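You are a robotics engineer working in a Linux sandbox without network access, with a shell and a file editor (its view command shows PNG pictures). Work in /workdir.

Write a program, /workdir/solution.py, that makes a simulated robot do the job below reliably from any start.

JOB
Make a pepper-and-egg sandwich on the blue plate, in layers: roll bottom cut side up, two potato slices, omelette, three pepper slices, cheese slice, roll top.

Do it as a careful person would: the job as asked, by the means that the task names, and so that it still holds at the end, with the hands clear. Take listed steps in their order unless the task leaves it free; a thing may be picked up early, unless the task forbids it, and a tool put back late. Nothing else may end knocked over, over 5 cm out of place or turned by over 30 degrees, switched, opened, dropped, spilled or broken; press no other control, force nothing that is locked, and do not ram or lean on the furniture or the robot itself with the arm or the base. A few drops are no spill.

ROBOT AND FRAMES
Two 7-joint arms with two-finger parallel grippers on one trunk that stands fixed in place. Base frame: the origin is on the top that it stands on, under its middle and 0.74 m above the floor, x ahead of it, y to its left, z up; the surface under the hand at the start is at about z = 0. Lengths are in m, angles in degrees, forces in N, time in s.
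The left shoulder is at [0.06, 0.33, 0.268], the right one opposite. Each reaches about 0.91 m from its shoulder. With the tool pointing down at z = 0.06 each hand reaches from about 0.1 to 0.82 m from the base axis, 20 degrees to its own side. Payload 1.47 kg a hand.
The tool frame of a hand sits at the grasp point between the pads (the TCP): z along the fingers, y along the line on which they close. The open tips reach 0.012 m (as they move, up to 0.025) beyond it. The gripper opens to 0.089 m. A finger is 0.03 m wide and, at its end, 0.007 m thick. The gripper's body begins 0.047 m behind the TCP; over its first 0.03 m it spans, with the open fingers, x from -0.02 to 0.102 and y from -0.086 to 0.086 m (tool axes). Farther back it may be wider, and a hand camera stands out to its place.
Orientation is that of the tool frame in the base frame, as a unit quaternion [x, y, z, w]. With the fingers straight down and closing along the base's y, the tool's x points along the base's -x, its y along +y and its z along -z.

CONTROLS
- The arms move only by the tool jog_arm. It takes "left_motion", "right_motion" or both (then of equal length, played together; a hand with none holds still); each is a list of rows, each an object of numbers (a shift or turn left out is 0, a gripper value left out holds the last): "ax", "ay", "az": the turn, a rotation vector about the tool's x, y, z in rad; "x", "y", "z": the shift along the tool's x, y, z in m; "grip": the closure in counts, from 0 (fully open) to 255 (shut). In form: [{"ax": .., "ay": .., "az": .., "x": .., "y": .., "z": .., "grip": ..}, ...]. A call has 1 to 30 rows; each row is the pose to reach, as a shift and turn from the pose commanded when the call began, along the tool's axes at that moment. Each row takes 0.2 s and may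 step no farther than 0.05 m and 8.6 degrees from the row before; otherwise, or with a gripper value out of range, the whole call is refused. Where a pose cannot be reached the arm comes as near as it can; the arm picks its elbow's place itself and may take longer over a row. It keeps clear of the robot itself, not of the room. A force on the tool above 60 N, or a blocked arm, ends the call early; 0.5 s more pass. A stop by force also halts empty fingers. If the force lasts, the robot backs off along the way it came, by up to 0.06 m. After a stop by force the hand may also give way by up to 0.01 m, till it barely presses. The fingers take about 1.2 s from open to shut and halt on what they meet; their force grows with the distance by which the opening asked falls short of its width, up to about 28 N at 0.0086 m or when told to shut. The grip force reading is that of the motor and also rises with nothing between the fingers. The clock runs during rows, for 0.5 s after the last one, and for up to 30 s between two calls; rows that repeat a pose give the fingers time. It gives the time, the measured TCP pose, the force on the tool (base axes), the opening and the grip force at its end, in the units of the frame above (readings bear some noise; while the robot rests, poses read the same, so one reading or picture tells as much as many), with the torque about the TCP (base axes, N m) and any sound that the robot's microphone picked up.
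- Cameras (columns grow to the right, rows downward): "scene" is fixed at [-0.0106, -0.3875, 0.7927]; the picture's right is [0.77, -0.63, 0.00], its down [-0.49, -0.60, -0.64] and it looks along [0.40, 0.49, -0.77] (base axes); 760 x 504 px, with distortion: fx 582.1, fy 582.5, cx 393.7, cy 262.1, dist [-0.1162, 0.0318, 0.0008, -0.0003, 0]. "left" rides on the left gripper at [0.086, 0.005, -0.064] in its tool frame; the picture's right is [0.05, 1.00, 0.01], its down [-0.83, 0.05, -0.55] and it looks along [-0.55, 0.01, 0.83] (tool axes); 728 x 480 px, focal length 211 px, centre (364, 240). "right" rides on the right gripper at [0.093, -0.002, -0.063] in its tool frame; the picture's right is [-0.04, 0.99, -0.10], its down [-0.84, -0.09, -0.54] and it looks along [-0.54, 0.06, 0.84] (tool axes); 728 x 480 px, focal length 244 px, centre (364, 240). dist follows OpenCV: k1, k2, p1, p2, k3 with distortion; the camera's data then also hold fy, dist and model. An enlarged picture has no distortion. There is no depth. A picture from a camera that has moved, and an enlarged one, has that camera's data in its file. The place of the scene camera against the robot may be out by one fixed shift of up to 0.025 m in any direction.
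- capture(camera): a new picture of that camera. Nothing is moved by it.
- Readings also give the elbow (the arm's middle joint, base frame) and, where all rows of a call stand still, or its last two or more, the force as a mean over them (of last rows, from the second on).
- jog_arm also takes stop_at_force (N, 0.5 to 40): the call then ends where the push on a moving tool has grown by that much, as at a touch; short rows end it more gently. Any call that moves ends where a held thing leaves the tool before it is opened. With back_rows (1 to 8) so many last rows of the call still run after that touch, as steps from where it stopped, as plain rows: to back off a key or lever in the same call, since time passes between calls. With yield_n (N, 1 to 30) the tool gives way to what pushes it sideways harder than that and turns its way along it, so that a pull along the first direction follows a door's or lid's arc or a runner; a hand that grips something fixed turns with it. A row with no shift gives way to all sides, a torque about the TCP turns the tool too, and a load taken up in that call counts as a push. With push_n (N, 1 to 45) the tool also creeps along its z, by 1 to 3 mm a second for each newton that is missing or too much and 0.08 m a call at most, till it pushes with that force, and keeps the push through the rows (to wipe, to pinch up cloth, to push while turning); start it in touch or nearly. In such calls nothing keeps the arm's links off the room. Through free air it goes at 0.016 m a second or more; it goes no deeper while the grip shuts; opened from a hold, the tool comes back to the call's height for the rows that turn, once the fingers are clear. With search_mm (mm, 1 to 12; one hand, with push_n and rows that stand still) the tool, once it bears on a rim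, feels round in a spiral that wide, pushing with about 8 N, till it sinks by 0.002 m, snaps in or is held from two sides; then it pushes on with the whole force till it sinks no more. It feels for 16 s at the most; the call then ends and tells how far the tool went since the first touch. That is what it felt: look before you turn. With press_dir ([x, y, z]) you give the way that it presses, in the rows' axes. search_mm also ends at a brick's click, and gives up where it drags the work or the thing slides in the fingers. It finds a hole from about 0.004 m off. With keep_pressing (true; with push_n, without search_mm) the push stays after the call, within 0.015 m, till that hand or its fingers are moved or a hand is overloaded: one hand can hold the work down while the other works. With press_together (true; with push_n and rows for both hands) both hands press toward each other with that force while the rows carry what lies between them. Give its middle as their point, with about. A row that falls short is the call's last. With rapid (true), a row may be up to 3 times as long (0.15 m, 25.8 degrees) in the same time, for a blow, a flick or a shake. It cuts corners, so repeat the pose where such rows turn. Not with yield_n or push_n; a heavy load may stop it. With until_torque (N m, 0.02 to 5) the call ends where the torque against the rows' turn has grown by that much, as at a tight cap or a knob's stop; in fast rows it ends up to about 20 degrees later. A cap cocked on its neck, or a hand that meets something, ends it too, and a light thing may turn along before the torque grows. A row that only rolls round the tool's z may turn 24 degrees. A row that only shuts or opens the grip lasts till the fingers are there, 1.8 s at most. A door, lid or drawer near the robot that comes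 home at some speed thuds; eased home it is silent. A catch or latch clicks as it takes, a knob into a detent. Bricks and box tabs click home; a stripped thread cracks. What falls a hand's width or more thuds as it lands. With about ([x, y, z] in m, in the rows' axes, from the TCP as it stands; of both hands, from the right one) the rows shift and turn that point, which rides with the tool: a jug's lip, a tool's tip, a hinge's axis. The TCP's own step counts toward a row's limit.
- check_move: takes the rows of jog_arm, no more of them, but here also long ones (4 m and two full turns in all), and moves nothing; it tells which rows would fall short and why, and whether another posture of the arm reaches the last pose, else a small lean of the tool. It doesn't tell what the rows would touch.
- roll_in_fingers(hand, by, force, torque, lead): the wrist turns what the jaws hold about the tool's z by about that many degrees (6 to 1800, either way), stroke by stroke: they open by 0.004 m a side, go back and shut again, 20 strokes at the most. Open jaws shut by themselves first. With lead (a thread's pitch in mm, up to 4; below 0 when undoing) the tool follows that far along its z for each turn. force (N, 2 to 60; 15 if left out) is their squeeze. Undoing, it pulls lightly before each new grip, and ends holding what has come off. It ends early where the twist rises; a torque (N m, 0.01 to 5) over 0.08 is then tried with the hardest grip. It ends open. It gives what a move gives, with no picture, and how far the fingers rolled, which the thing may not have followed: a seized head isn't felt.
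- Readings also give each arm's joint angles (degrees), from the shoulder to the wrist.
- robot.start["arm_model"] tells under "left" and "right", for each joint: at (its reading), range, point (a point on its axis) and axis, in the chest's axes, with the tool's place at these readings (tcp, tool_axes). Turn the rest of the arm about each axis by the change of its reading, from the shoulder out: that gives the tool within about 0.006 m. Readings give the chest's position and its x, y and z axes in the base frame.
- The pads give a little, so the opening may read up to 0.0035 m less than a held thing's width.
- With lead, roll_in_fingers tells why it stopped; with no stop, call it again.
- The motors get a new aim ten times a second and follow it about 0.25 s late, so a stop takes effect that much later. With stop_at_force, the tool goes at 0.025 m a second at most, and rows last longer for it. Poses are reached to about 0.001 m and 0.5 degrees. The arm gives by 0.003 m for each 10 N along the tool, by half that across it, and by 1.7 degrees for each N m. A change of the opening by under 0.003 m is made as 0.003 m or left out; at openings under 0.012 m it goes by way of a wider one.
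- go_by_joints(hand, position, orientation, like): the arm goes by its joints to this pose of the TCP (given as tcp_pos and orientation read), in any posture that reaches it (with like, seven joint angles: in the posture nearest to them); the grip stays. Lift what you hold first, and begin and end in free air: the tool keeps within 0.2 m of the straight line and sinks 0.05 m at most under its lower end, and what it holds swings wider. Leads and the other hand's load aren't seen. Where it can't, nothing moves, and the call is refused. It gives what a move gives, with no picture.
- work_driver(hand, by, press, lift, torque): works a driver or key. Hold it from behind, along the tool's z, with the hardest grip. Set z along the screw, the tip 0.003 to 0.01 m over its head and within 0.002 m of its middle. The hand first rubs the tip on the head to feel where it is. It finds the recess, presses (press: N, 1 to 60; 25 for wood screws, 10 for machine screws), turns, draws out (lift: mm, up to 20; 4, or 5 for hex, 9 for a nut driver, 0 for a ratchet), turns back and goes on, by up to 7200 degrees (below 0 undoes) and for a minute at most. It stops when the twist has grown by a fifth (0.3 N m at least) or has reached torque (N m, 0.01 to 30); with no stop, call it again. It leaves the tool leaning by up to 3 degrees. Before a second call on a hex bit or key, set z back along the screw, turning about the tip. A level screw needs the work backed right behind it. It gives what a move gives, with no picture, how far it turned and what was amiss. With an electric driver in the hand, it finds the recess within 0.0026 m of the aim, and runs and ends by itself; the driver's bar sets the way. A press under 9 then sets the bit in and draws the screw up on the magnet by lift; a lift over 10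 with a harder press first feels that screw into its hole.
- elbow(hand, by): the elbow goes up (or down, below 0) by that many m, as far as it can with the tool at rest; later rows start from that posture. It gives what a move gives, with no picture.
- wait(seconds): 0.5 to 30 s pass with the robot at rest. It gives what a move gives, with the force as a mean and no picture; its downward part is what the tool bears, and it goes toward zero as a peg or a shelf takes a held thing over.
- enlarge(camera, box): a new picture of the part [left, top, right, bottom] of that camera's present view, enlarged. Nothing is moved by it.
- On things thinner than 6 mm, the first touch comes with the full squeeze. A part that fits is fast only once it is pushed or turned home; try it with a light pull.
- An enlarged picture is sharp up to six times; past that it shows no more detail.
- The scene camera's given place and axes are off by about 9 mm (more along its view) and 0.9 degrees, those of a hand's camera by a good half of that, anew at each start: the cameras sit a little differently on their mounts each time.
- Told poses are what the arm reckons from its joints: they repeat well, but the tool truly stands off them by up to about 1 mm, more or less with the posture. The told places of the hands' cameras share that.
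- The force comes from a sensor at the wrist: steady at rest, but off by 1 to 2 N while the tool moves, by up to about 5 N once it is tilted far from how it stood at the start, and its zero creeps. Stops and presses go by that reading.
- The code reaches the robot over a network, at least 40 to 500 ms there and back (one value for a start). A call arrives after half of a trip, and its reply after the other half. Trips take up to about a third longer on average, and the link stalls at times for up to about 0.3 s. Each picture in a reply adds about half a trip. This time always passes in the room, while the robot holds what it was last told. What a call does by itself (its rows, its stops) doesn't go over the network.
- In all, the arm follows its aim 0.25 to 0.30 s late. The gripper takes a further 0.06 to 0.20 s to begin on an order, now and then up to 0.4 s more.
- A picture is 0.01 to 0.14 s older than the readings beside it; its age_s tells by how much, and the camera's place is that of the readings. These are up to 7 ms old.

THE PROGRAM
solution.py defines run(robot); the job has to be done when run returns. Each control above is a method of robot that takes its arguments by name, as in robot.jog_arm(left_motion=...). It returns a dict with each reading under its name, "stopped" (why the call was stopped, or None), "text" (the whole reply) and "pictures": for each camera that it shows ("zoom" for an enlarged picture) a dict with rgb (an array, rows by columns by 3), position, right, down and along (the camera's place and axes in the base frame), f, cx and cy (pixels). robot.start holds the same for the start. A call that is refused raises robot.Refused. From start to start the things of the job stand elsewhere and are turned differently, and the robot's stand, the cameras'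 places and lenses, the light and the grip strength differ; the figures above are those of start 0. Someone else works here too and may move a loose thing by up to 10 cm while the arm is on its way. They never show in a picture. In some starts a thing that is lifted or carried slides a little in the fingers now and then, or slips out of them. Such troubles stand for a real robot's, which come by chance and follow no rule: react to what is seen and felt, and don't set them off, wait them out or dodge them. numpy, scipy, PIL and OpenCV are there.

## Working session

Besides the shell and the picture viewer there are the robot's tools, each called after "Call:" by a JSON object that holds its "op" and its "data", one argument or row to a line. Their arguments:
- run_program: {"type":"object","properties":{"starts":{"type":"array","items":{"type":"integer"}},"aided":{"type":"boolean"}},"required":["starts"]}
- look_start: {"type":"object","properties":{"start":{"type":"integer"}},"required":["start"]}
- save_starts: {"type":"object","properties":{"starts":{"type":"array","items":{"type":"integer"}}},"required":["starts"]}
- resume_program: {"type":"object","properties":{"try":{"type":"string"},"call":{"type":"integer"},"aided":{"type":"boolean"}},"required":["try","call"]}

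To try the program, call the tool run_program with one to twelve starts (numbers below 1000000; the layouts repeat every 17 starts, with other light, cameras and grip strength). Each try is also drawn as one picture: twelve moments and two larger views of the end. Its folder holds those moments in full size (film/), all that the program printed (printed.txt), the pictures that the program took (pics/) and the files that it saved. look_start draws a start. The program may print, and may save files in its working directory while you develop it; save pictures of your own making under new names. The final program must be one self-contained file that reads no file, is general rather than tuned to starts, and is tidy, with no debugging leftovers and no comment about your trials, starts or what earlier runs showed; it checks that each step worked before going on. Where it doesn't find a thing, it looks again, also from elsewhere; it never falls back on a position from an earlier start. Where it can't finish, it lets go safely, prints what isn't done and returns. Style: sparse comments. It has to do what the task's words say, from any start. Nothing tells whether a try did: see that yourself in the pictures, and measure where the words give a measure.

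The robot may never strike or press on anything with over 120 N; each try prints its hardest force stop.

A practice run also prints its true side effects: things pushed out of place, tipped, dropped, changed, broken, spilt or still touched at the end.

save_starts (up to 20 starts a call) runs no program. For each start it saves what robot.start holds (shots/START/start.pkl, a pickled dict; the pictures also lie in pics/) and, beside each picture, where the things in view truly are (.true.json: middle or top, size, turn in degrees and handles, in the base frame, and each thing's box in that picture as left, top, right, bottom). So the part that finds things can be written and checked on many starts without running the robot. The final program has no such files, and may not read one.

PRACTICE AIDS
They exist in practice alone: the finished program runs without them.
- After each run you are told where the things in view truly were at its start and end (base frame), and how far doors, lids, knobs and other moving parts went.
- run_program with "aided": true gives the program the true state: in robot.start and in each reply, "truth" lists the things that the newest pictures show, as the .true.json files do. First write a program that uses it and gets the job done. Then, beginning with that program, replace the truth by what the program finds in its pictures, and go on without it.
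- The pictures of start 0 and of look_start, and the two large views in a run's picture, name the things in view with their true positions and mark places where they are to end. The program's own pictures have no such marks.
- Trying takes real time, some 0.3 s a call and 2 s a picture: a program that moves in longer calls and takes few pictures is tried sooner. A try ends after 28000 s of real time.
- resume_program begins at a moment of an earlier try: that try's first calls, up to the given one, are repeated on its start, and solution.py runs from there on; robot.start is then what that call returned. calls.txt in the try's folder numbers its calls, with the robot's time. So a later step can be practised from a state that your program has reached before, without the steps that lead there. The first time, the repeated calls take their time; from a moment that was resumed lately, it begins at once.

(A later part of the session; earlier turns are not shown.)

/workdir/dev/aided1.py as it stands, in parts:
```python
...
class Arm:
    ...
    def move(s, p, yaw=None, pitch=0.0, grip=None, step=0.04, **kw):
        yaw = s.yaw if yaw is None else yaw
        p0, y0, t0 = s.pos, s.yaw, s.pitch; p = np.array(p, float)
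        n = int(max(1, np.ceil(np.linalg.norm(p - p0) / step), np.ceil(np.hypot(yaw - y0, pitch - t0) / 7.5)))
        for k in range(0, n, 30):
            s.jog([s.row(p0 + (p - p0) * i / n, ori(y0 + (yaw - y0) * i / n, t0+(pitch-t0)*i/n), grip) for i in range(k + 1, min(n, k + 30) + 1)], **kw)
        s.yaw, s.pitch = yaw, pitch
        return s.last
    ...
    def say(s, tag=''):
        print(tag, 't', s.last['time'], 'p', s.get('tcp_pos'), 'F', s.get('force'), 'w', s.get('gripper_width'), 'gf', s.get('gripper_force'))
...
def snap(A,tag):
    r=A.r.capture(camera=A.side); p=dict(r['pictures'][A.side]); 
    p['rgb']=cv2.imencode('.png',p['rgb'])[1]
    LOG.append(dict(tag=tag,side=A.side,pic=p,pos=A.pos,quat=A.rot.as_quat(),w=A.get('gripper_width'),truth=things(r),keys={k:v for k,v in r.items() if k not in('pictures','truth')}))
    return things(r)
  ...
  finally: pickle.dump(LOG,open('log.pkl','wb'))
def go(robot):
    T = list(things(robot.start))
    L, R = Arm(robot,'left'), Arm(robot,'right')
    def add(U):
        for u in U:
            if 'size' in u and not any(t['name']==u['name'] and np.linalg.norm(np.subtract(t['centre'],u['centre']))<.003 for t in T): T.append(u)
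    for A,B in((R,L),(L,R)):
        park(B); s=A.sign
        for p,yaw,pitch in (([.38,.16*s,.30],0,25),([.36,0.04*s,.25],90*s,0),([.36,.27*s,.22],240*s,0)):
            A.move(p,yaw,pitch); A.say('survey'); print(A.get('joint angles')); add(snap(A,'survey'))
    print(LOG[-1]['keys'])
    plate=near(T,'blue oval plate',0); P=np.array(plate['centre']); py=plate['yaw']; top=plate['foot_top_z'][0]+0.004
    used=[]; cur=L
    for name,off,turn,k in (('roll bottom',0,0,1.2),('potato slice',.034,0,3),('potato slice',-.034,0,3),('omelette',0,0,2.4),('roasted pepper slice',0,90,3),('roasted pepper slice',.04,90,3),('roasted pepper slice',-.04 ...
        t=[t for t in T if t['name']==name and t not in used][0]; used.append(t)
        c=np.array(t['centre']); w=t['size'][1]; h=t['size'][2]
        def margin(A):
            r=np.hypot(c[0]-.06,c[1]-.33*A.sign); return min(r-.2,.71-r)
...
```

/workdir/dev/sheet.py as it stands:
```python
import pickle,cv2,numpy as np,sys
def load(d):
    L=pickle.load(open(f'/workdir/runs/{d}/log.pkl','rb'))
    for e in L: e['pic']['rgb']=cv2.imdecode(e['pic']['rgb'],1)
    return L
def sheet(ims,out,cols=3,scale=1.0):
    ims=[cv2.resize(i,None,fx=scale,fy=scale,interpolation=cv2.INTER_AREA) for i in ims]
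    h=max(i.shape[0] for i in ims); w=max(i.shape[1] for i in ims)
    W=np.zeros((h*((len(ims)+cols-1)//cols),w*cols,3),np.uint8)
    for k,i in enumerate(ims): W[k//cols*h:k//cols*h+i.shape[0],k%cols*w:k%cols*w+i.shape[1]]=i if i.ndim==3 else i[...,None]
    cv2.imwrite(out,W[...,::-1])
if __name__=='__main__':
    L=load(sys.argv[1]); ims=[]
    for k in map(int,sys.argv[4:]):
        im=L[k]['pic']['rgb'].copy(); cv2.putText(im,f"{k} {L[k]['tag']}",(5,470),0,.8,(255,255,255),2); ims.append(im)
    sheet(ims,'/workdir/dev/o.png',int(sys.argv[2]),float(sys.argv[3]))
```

Call:
{"op": "run_program", "data": {
  "starts": [14],
  "aided": true
}}

```text
start 14: the program ran to its end; ended at 374 s after 169 calls; force stops 0; side effects: none; picture: runs/005_start14/film.png
truly, at the start (base frame, m): roll bottom middle [0.436, 0.239, 0.012], turned -35.0 degrees; potato slice middle [0.343, -0.29, 0.013], turned -120.0 degrees; potato slice middle [0.41, -0.312, 0.013], turned -22.0 degrees; omelette middle [0.253, -0.256, 0.015], turned 89.0 degrees; roasted pepper slice middle [0.319, -0.198, 0.012], turned -82.0 degrees; roasted pepper slice middle [0.367, -0.191, 0.012], turned 112.0 degrees; roasted pepper slice middle [0.418, -0.155, 0.012], turned 105.0 degrees; cheese slice middle [0.229, 0.207, 0.03], turned 113.0 degrees; roll top middle [0.317, 0.23, 0.017], turned 98.0 degrees; blue oval plate middle [0.283, 0.022, 0.012], turned -102.0 degrees; black griddle middle [0.322, -0.243, 0.01], turned 97.0 degrees; cheddar block middle [0.224, 0.208, 0.015], turned 107.0 degrees; beech cutting board middle [0.312, -0.016, -0.002], turned -88.0 degrees
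truly, at the end (base frame, m): roll bottom middle [0.437, 0.238, 0.012], turned -35.0 degrees; potato slice middle [0.346, -0.284, 0.013], turned -121.0 degrees; potato slice middle [0.418, -0.31, 0.013], turned -23.0 degrees; omelette middle [0.254, -0.258, 0.015], turned 92.0 degrees; roasted pepper slice middle [0.323, -0.194, 0.012], turned -83.0 degrees; roasted pepper slice middle [0.376, -0.188, 0.012], turned 111.0 degrees; roasted pepper slice middle [0.428, -0.154, 0.012], turned 104.0 degrees; cheese slice middle [0.228, 0.208, 0.03], turned 113.0 degrees; roll top middle [0.318, 0.23, 0.017], turned 98.0 degrees; blue oval plate middle [0.283, 0.022, 0.012], turned -102.0 degrees; black griddle middle [0.331, -0.239, 0.01], turned 96.0 degrees; beech cutting board middle [0.312, -0.016, -0.002], turned -88.0 degrees; cheddar block middle [0.225, 0.208, 0.015], turned 107.0 degrees
lbow [8.9, -33.4, -0.8, 156.9, -0.6, 56.7, -51.3] [-0.0559, -0.349, 0.5419] 306.2 he arm can: row 1
chest position: [-0.0, 0.0001, 0.2681]
chest axes: [[1.0, 0.0, 0.0], [0.0, 1.0, 0.0], [0.0, 0.0, 1.0]]
  stopped: stopped in row 4 (right hand): the held thing left the tool; the commanded pose is now the measured one
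  d 1.6 t 310.9 p [0.3425, -0.2897, 0.0319] F [-0.2, 0.1, -0.5] w 0.0464 gf 1.4
show t 315.9 p [0.4003, -0.0259, 0.1771] F [0.0, -0.1, -0.4] w 0.0464 gf 1.6
{'position': array([0.4017, 0.2731, 0.1583]), 'right': array([ 0.9934,  0.0626, -0.0971]), 'down': array([ 0.1001, -0.0465,  0.9939]), 'along': array([ 0.0576, -0.997 , -0.0525]), 'f': 1179.4, 'cx': 441.4, 'cy': 185.4, 'age_s': 0.099, 'rgb': (480, 728, 3)}
show t 320.4 p [0.4021, -0.0271, 0.1787] F [0.0, 0.2, -0.4] w 0.0464 gf 1.5
{'position': array([0.4017, 0.2731, 0.1583]), 'right': array([ 0.9934,  0.0626, -0.097 ]), 'down': array([ 0.1   , -0.0465,  0.9939]), 'along': array([ 0.0576, -0.997 , -0.0525]), 'f': 1179.4, 'cx': 441.4, 'cy': 185.4, 'age_s': 0.068, 'rgb': (480, 728, 3)}
hard t 328.7 p [0.343, -0.2896, 0.0334] F [0.0, 0.2, -0.1] w 0.0456 gf 7.0
  wait t 333.6 p [0.343, -0.2896, 0.0334] F [-0.1, 0.2, 0.0] w 0.0456 gf 7.1
===== roasted pepper slice ([0.319, -0.198, 0.012], -82.0, 0)
elbow [13.7, -33.0, 13.0, 156.1, 8.4, 56.5, -77.8] [-0.056, -0.3461, 0.5422] 341.3 he arm can: row 1
chest position: [-0.0, 0.0001, 0.2681]
chest axes: [[1.0, 0.0, 0.0], [0.0, 1.0, 0.0], [0.0, 0.0, 1.0]]
  d 1.6 t 346.0 p [0.3194, -0.1965, 0.0387] F [-3.7, -0.7, 14.8] w 0.0199 gf 6.7
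  stopped: stopped in row 3 (right hand): the held thing left the tool; the commanded pose is now the measured one
show t 351.2 p [0.4018, -0.0266, 0.1803] F [-0.2, 0.0, -0.1] w 0.0173 gf 0.1
{'position': array([0.4017, 0.2731, 0.1583]), 'right': array([ 0.9934,  0.0625, -0.0971]), 'down': array([ 0.1001, -0.0465,  0.9939]), 'along': array([ 0.0575, -0.997 , -0.0525]), 'f': 1179.4, 'cx': 441.4, 'cy': 185.4, 'age_s': 0.087, 'rgb': (480, 728, 3)}
show t 355.6 p [0.4017, -0.0269, 0.18] F [0.0, 0.2, 0.1] w 0.0173 gf 0.1
{'position': array([0.4017, 0.2731, 0.1583]), 'right': array([ 0.9934,  0.0626, -0.0971]), 'down': array([ 0.1   , -0.0465,  0.9939]), 'along': array([ 0.0576, -0.997 , -0.0525]), 'f': 1179.4, 'cx': 441.4, 'cy': 185.4, 'age_s': 0.083, 'rgb': (480, 728, 3)}
hard t 363.1 p [0.321, -0.1968, 0.0395] F [-1.3, -0.7, 12.7] w 0.0161 gf 6.7
  wait t 368.0 p [0.3214, -0.1966, 0.0395] F [-0.6, -0.1, 12.1] w 0.0161 gf 6.9
```

```bash
cd /workdir && grep -v -E "^chest|^\{" runs/005_start14/printed.txt | sed -E 's/ t [0-9.]+ p \[[^]]*\]//' | cut -c1-130 | head -112; python3 - <<'E'
import glob,cv2,sys
sys.path.insert(0,'/workdir/dev')
from sheet import *
F=sorted(glob.glob('/workdir/runs/005_start14/pics/*zoom*.png')); print(len(F))
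sheet([cv2.imread(f)[80:360,:,::-1] for f in F[:10]],'/workdir/dev/o.png',2)
E
```

```text
elbow [35.2, -27.8, -27.0, 141.8, -13.5, 63.9, -73.2] [-0.0041, 0.4039, 0.549] 4.5  -0.3941, 0.5591]
elbow [18.4, -22.9, -4.7, 140.6, -2.1, 62.2, 104.9] [-0.0009, -0.355, 0.5582] 15.1 he arm can: row 1
elbow [32.1, -16.7, -33.0, 148.8, 55.5, 60.4, 54.4] [0.039, -0.3772, 0.5611] 18.9 he arm can: row 1
[ 0.4017 -0.2724  0.1644]
===== roll bottom ([0.436, 0.239, 0.012], -35.0, 0)
elbow [30.8, -11.8, -16.8, 139.1, -4.3, 52.6, -17.7] [0.0581, 0.349, 0.5649] 23.3  -0.3772, 0.5611]
  d 0 F [0.1, 0.4, -0.1] w 0.058 gf 0.1
  d 3.1 F [-0.2, 0.4, 1.2] w 0.0556 gf 1.1
  d 6.2 F [-0.3, 0.3, 1.7] w 0.0528 gf 3.2
show F [0.2, 0.4, -0.5] w 0.0528 gf 2.8
show F [0.1, 0.0, -0.8] w 0.0528 gf 2.7
  d 0.0 F [0.2, 0.1, -0.2] w 0.0583 gf 0.0
  stopped: stopped in row 4 (left hand): the held thing left the tool; the commanded pose is now the measured one
  d 3.1 F [0.2, 0.1, -0.2] w 0.0564 gf 4.0
  d 6.2 F [0.0, 0.3, 1.2] w 0.0528 gf 3.0
  wait F [0.4, 0.0, 1.4] w 0.0528 gf 3.3
  d 0.0 F [0.3, 0.0, -0.2] w 0.0583 gf 0.1
  stopped: stopped in row 4 (left hand): the held thing left the tool; the commanded pose is now the measured one
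  d 3.1 F [0.2, 0.1, -0.3] w 0.0552 gf 0.8
  d 6.2 F [0.1, 0.0, 0.1] w 0.0532 gf 2.0
  d 9.3 F [0.2, 0.2, 1.2] w 0.0512 gf 4.9
  wait F [0.3, 0.2, 1.3] w 0.0512 gf 5.0
  d 0.0 F [0.2, 0.2, 0.0] w 0.0583 gf 0.1
  d 3.1 F [0.0, 0.4, 1.4] w 0.0552 gf 1.1
  d 6.2 F [-0.6, 0.5, 3.1] w 0.0532 gf 3.1
  d 9.3 F [-1.1, 0.4, 4.2] w 0.0508 gf 5.3
  d 12.4 F [-0.3, 0.3, 3.5] w 0.0488 gf 8.0
  wait F [-0.2, 0.4, 3.5] w 0.0488 gf 7.8
  d 0.0 F [0.0, 0.1, -0.3] w 0.058 gf 0.1
  d 3.1 F [-0.1, 0.1, 0.3] w 0.0556 gf 1.1
  d 6.2 F [-0.2, 0.2, 1.6] w 0.0528 gf 3.8
  d 9.3 F [-0.7, 0.1, 2.7] w 0.0512 gf 4.6
  d 12.4 F [-0.6, 0.3, 3.0] w 0.0492 gf 7.7
  d 15.5 F [0.1, 0.3, 2.5] w 0.0473 gf 11.2
  wait F [0.0, 0.9, 3.2] w 0.0473 gf 11.7
===== roll top ([0.317, 0.23, 0.017], 98.0, 0)
elbow [32.0, -36.3, -10.3, 158.2, -7.2, 58.2, -54.2] [-0.047, 0.4079, 0.5352] 120.3 , -0.3771, 0.561]
  d 0 F [0.2, -0.1, -0.3] w 0.0583 gf 0.1
  stopped: stopped in row 4 (left hand): the held thing left the tool; the commanded pose is now the measured one
  d 3.1 F [0.4, -0.1, -0.3] w 0.0552 gf 1.1
  d 6.2 F [0.4, 0.0, 0.0] w 0.0532 gf 2.1
show F [0.2, 0.2, -0.6] w 0.0532 gf 2.1
show F [0.1, 0.0, -0.6] w 0.0532 gf 1.9
  d 0.0 F [0.0, 0.1, -0.4] w 0.0576 gf 0.0
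  d 3.1 F [0.1, 0.1, -0.2] w 0.0552 gf 0.8
  d 6.2 F [-0.1, 0.1, 0.6] w 0.0528 gf 1.6
  wait F [0.3, -0.1, 0.6] w 0.0532 gf 2.3
  d 0.0 F [0.0, 0.1, -0.4] w 0.0576 gf 0.0
  d 3.1 F [-0.1, 0.2, -0.3] w 0.0552 gf 0.4
  d 6.2 F [0.0, 0.2, 0.4] w 0.0528 gf 1.9
  d 9.3 F [-0.9, 0.7, 3.4] w 0.0508 gf 3.9
  wait F [-0.5, 0.5, 2.9] w 0.0508 gf 3.8
  d 0.0 F [0.3, 0.4, -0.3] w 0.0583 gf 0.1
  d 3.1 F [0.3, 0.5, -0.3] w 0.0556 gf 0.9
  d 6.2 F [0.3, 0.6, 0.6] w 0.0524 gf 2.3
  d 9.3 F [-0.3, 0.5, 2.5] w 0.0504 gf 4.6
  d 12.4 F [-0.7, 1.0, 3.3] w 0.048 gf 7.5
  wait F [-0.5, 0.9, 3.3] w 0.048 gf 7.9
  d 0.0 F [0.4, 0.0, -0.3] w 0.0583 gf 0.0
  d 3.1 F [0.7, 0.0, -0.1] w 0.0552 gf 0.8
  d 6.2 F [0.3, 0.1, 0.6] w 0.0528 gf 2.4
  d 9.3 F [0.4, 0.1, 0.7] w 0.0504 gf 3.6
  d 12.4 F [0.0, 0.1, 3.2] w 0.0484 gf 7.8
  d 15.5 F [0.0, 0.3, 3.4] w 0.0464 gf 10.9
  wait F [-0.6, -0.1, 4.1] w 0.0464 gf 11.7
===== cheese slice ([0.229, 0.207, 0.03], 113.0, 0)
elbow [25.7, -56.2, 10.0, 168.0, 8.7, 68.2, -39.1] [-0.137, 0.4149, 0.474] 215.4 9, -0.377, 0.561]
  d 1.6 F [-0.1, 0.0, -0.7] w 0.0499 gf 2.7
show F [0.2, 0.2, -0.8] w 0.0499 gf 2.8
show F [0.1, -0.1, -0.7] w 0.0499 gf 2.8
hard F [0.4, 0.2, 0.1] w 0.0496 gf 12.2
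  wait F [0.5, 0.2, -0.1] w 0.0496 gf 12.3
elbow [16.9, -25.0, -10.7, 142.1, -5.1, 62.7, -80.5] [-0.0111, -0.3618, 0.5551] 253.9 he arm can: row 1
elbow [-3.3, -23.5, 15.0, 140.5, 6.7, 62.7, 97.3] [-0.01, 0.3118, 0.557] 260.9  -0.3618, 0.5551]
elbow [6.3, -14.0, -8.5, 148.1, 60.2, 66.1, 51.4] [0.041, 0.34, 0.5651] 264.8  -0.3618, 0.5551]
[0.4015 0.2733 0.1584]
===== omelette ([0.253, -0.256, 0.015], 89.0, 0)
elbow [21.4, -56.4, -0.5, 168.4, -0.4, 68.2, -67.6] [-0.1401, -0.409, 0.4741] 268.5 he arm can: row 1
  d 1.6 F [-5.2, 0.2, 22.0] w 0.0592 gf 6.6
show F [-0.2, -0.1, -0.9] w 0.0576 gf 2.4
show F [-0.2, 0.1, -0.9] w 0.0576 gf 2.4
hard F [-2.7, -4.3, 22.3] w 0.0569 gf 13.1
  wait F [-2.3, -3.6, 21.9] w 0.0569 gf 12.6
===== potato slice ([0.343, -0.29, 0.013], -120.0, 0)
elbow [8.9, -33.4, -0.8, 156.9, -0.6, 56.7, -51.3] [-0.0559, -0.349, 0.5419] 306.2 he arm can: row 1
  stopped: stopped in row 4 (right hand): the held thing left the tool; the commanded pose is now the measured one
  d 1.6 F [-0.2, 0.1, -0.5] w 0.0464 gf 1.4
show F [0.0, -0.1, -0.4] w 0.0464 gf 1.6
show F [0.0, 0.2, -0.4] w 0.0464 gf 1.5
hard F [0.0, 0.2, -0.1] w 0.0456 gf 7.0
  wait F [-0.1, 0.2, 0.0] w 0.0456 gf 7.1
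===== roasted pepper slice ([0.319, -0.198, 0.012], -82.0, 0)
elbow [13.7, -33.0, 13.0, 156.1, 8.4, 56.5, -77.8] [-0.056, -0.3461, 0.5422] 341.3 he arm can: row 1
  d 1.6 F [-3.7, -0.7, 14.8] w 0.0199 gf 6.7
  stopped: stopped in row 3 (right hand): the held thing left the tool; the commanded pose is now the measured one
show F [-0.2, 0.0, -0.1] w 0.0173 gf 0.1
show F [0.0, 0.2, 0.1] w 0.0173 gf 0.1
hard F [-1.3, -0.7, 12.7] w 0.0161 gf 6.7
  wait F [-0.6, -0.1, 12.1] w 0.0161 gf 6.9
12
```

View /workdir/dev/o.png

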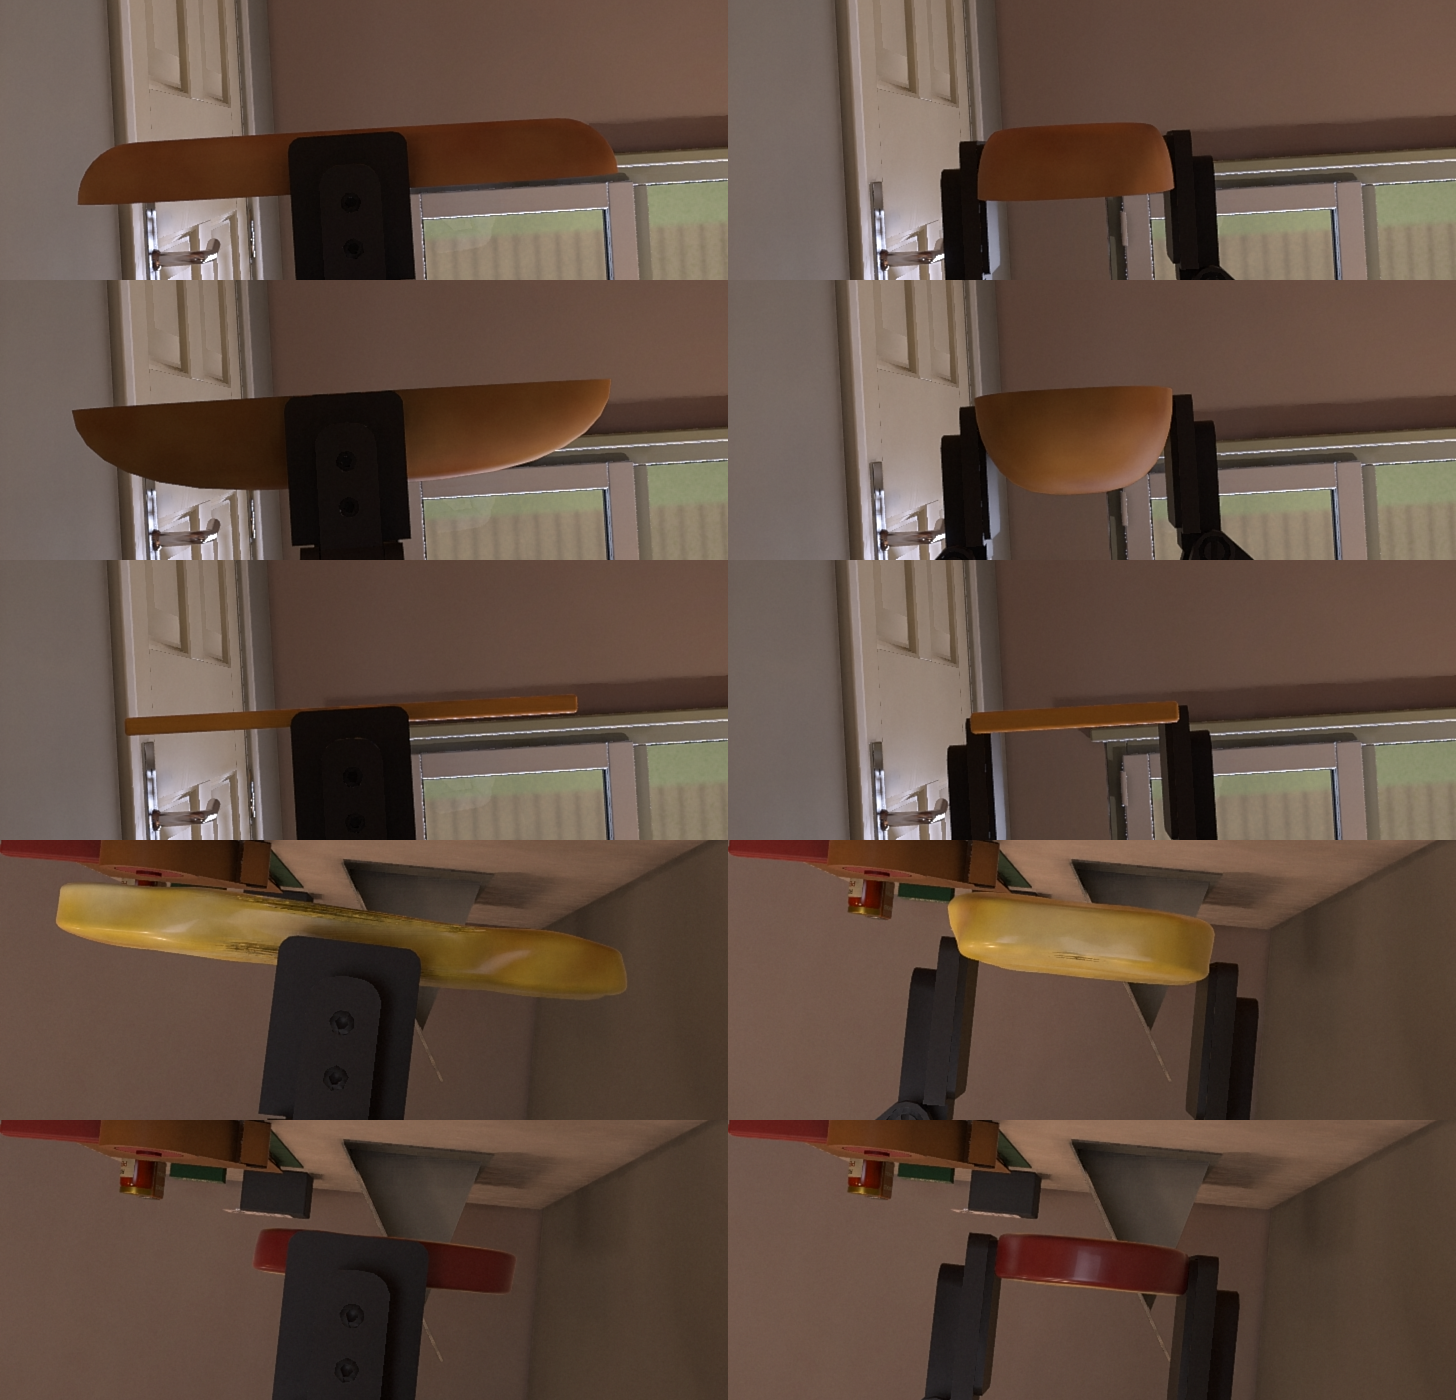

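```bash
cd /workdir && python3 - <<'E'
s=open('/workdir/dev/aided1.py').read()
s=s[:s.index('def go(robot)')]
s+='''
def go(robot):
    L, R = Arm(robot,'left'), Arm(robot,'right')
    for A,B in((R,L),(L,R)):
        s=A.sign
        B.move([0.33,0.52*B.sign,0.28],B.sign*100)
        for p,yaw,pitch in (([.39,.12*s,.30],0,22),([.37,0.0*s,.27],90*s,0),([.37,.13*s,.27],170*s,12),([.36,.20*s,.22],255*s,10)):
            A.move(p,yaw,pitch); snap(A,'survey')
            if np.linalg.norm(A.pos-p)>.004: A.say('short')
'''
open('/workdir/solution.py','w').write(s); open('/workdir/dev/surveyonly.py','w').write(s)
E
```

```text
(no output)
```

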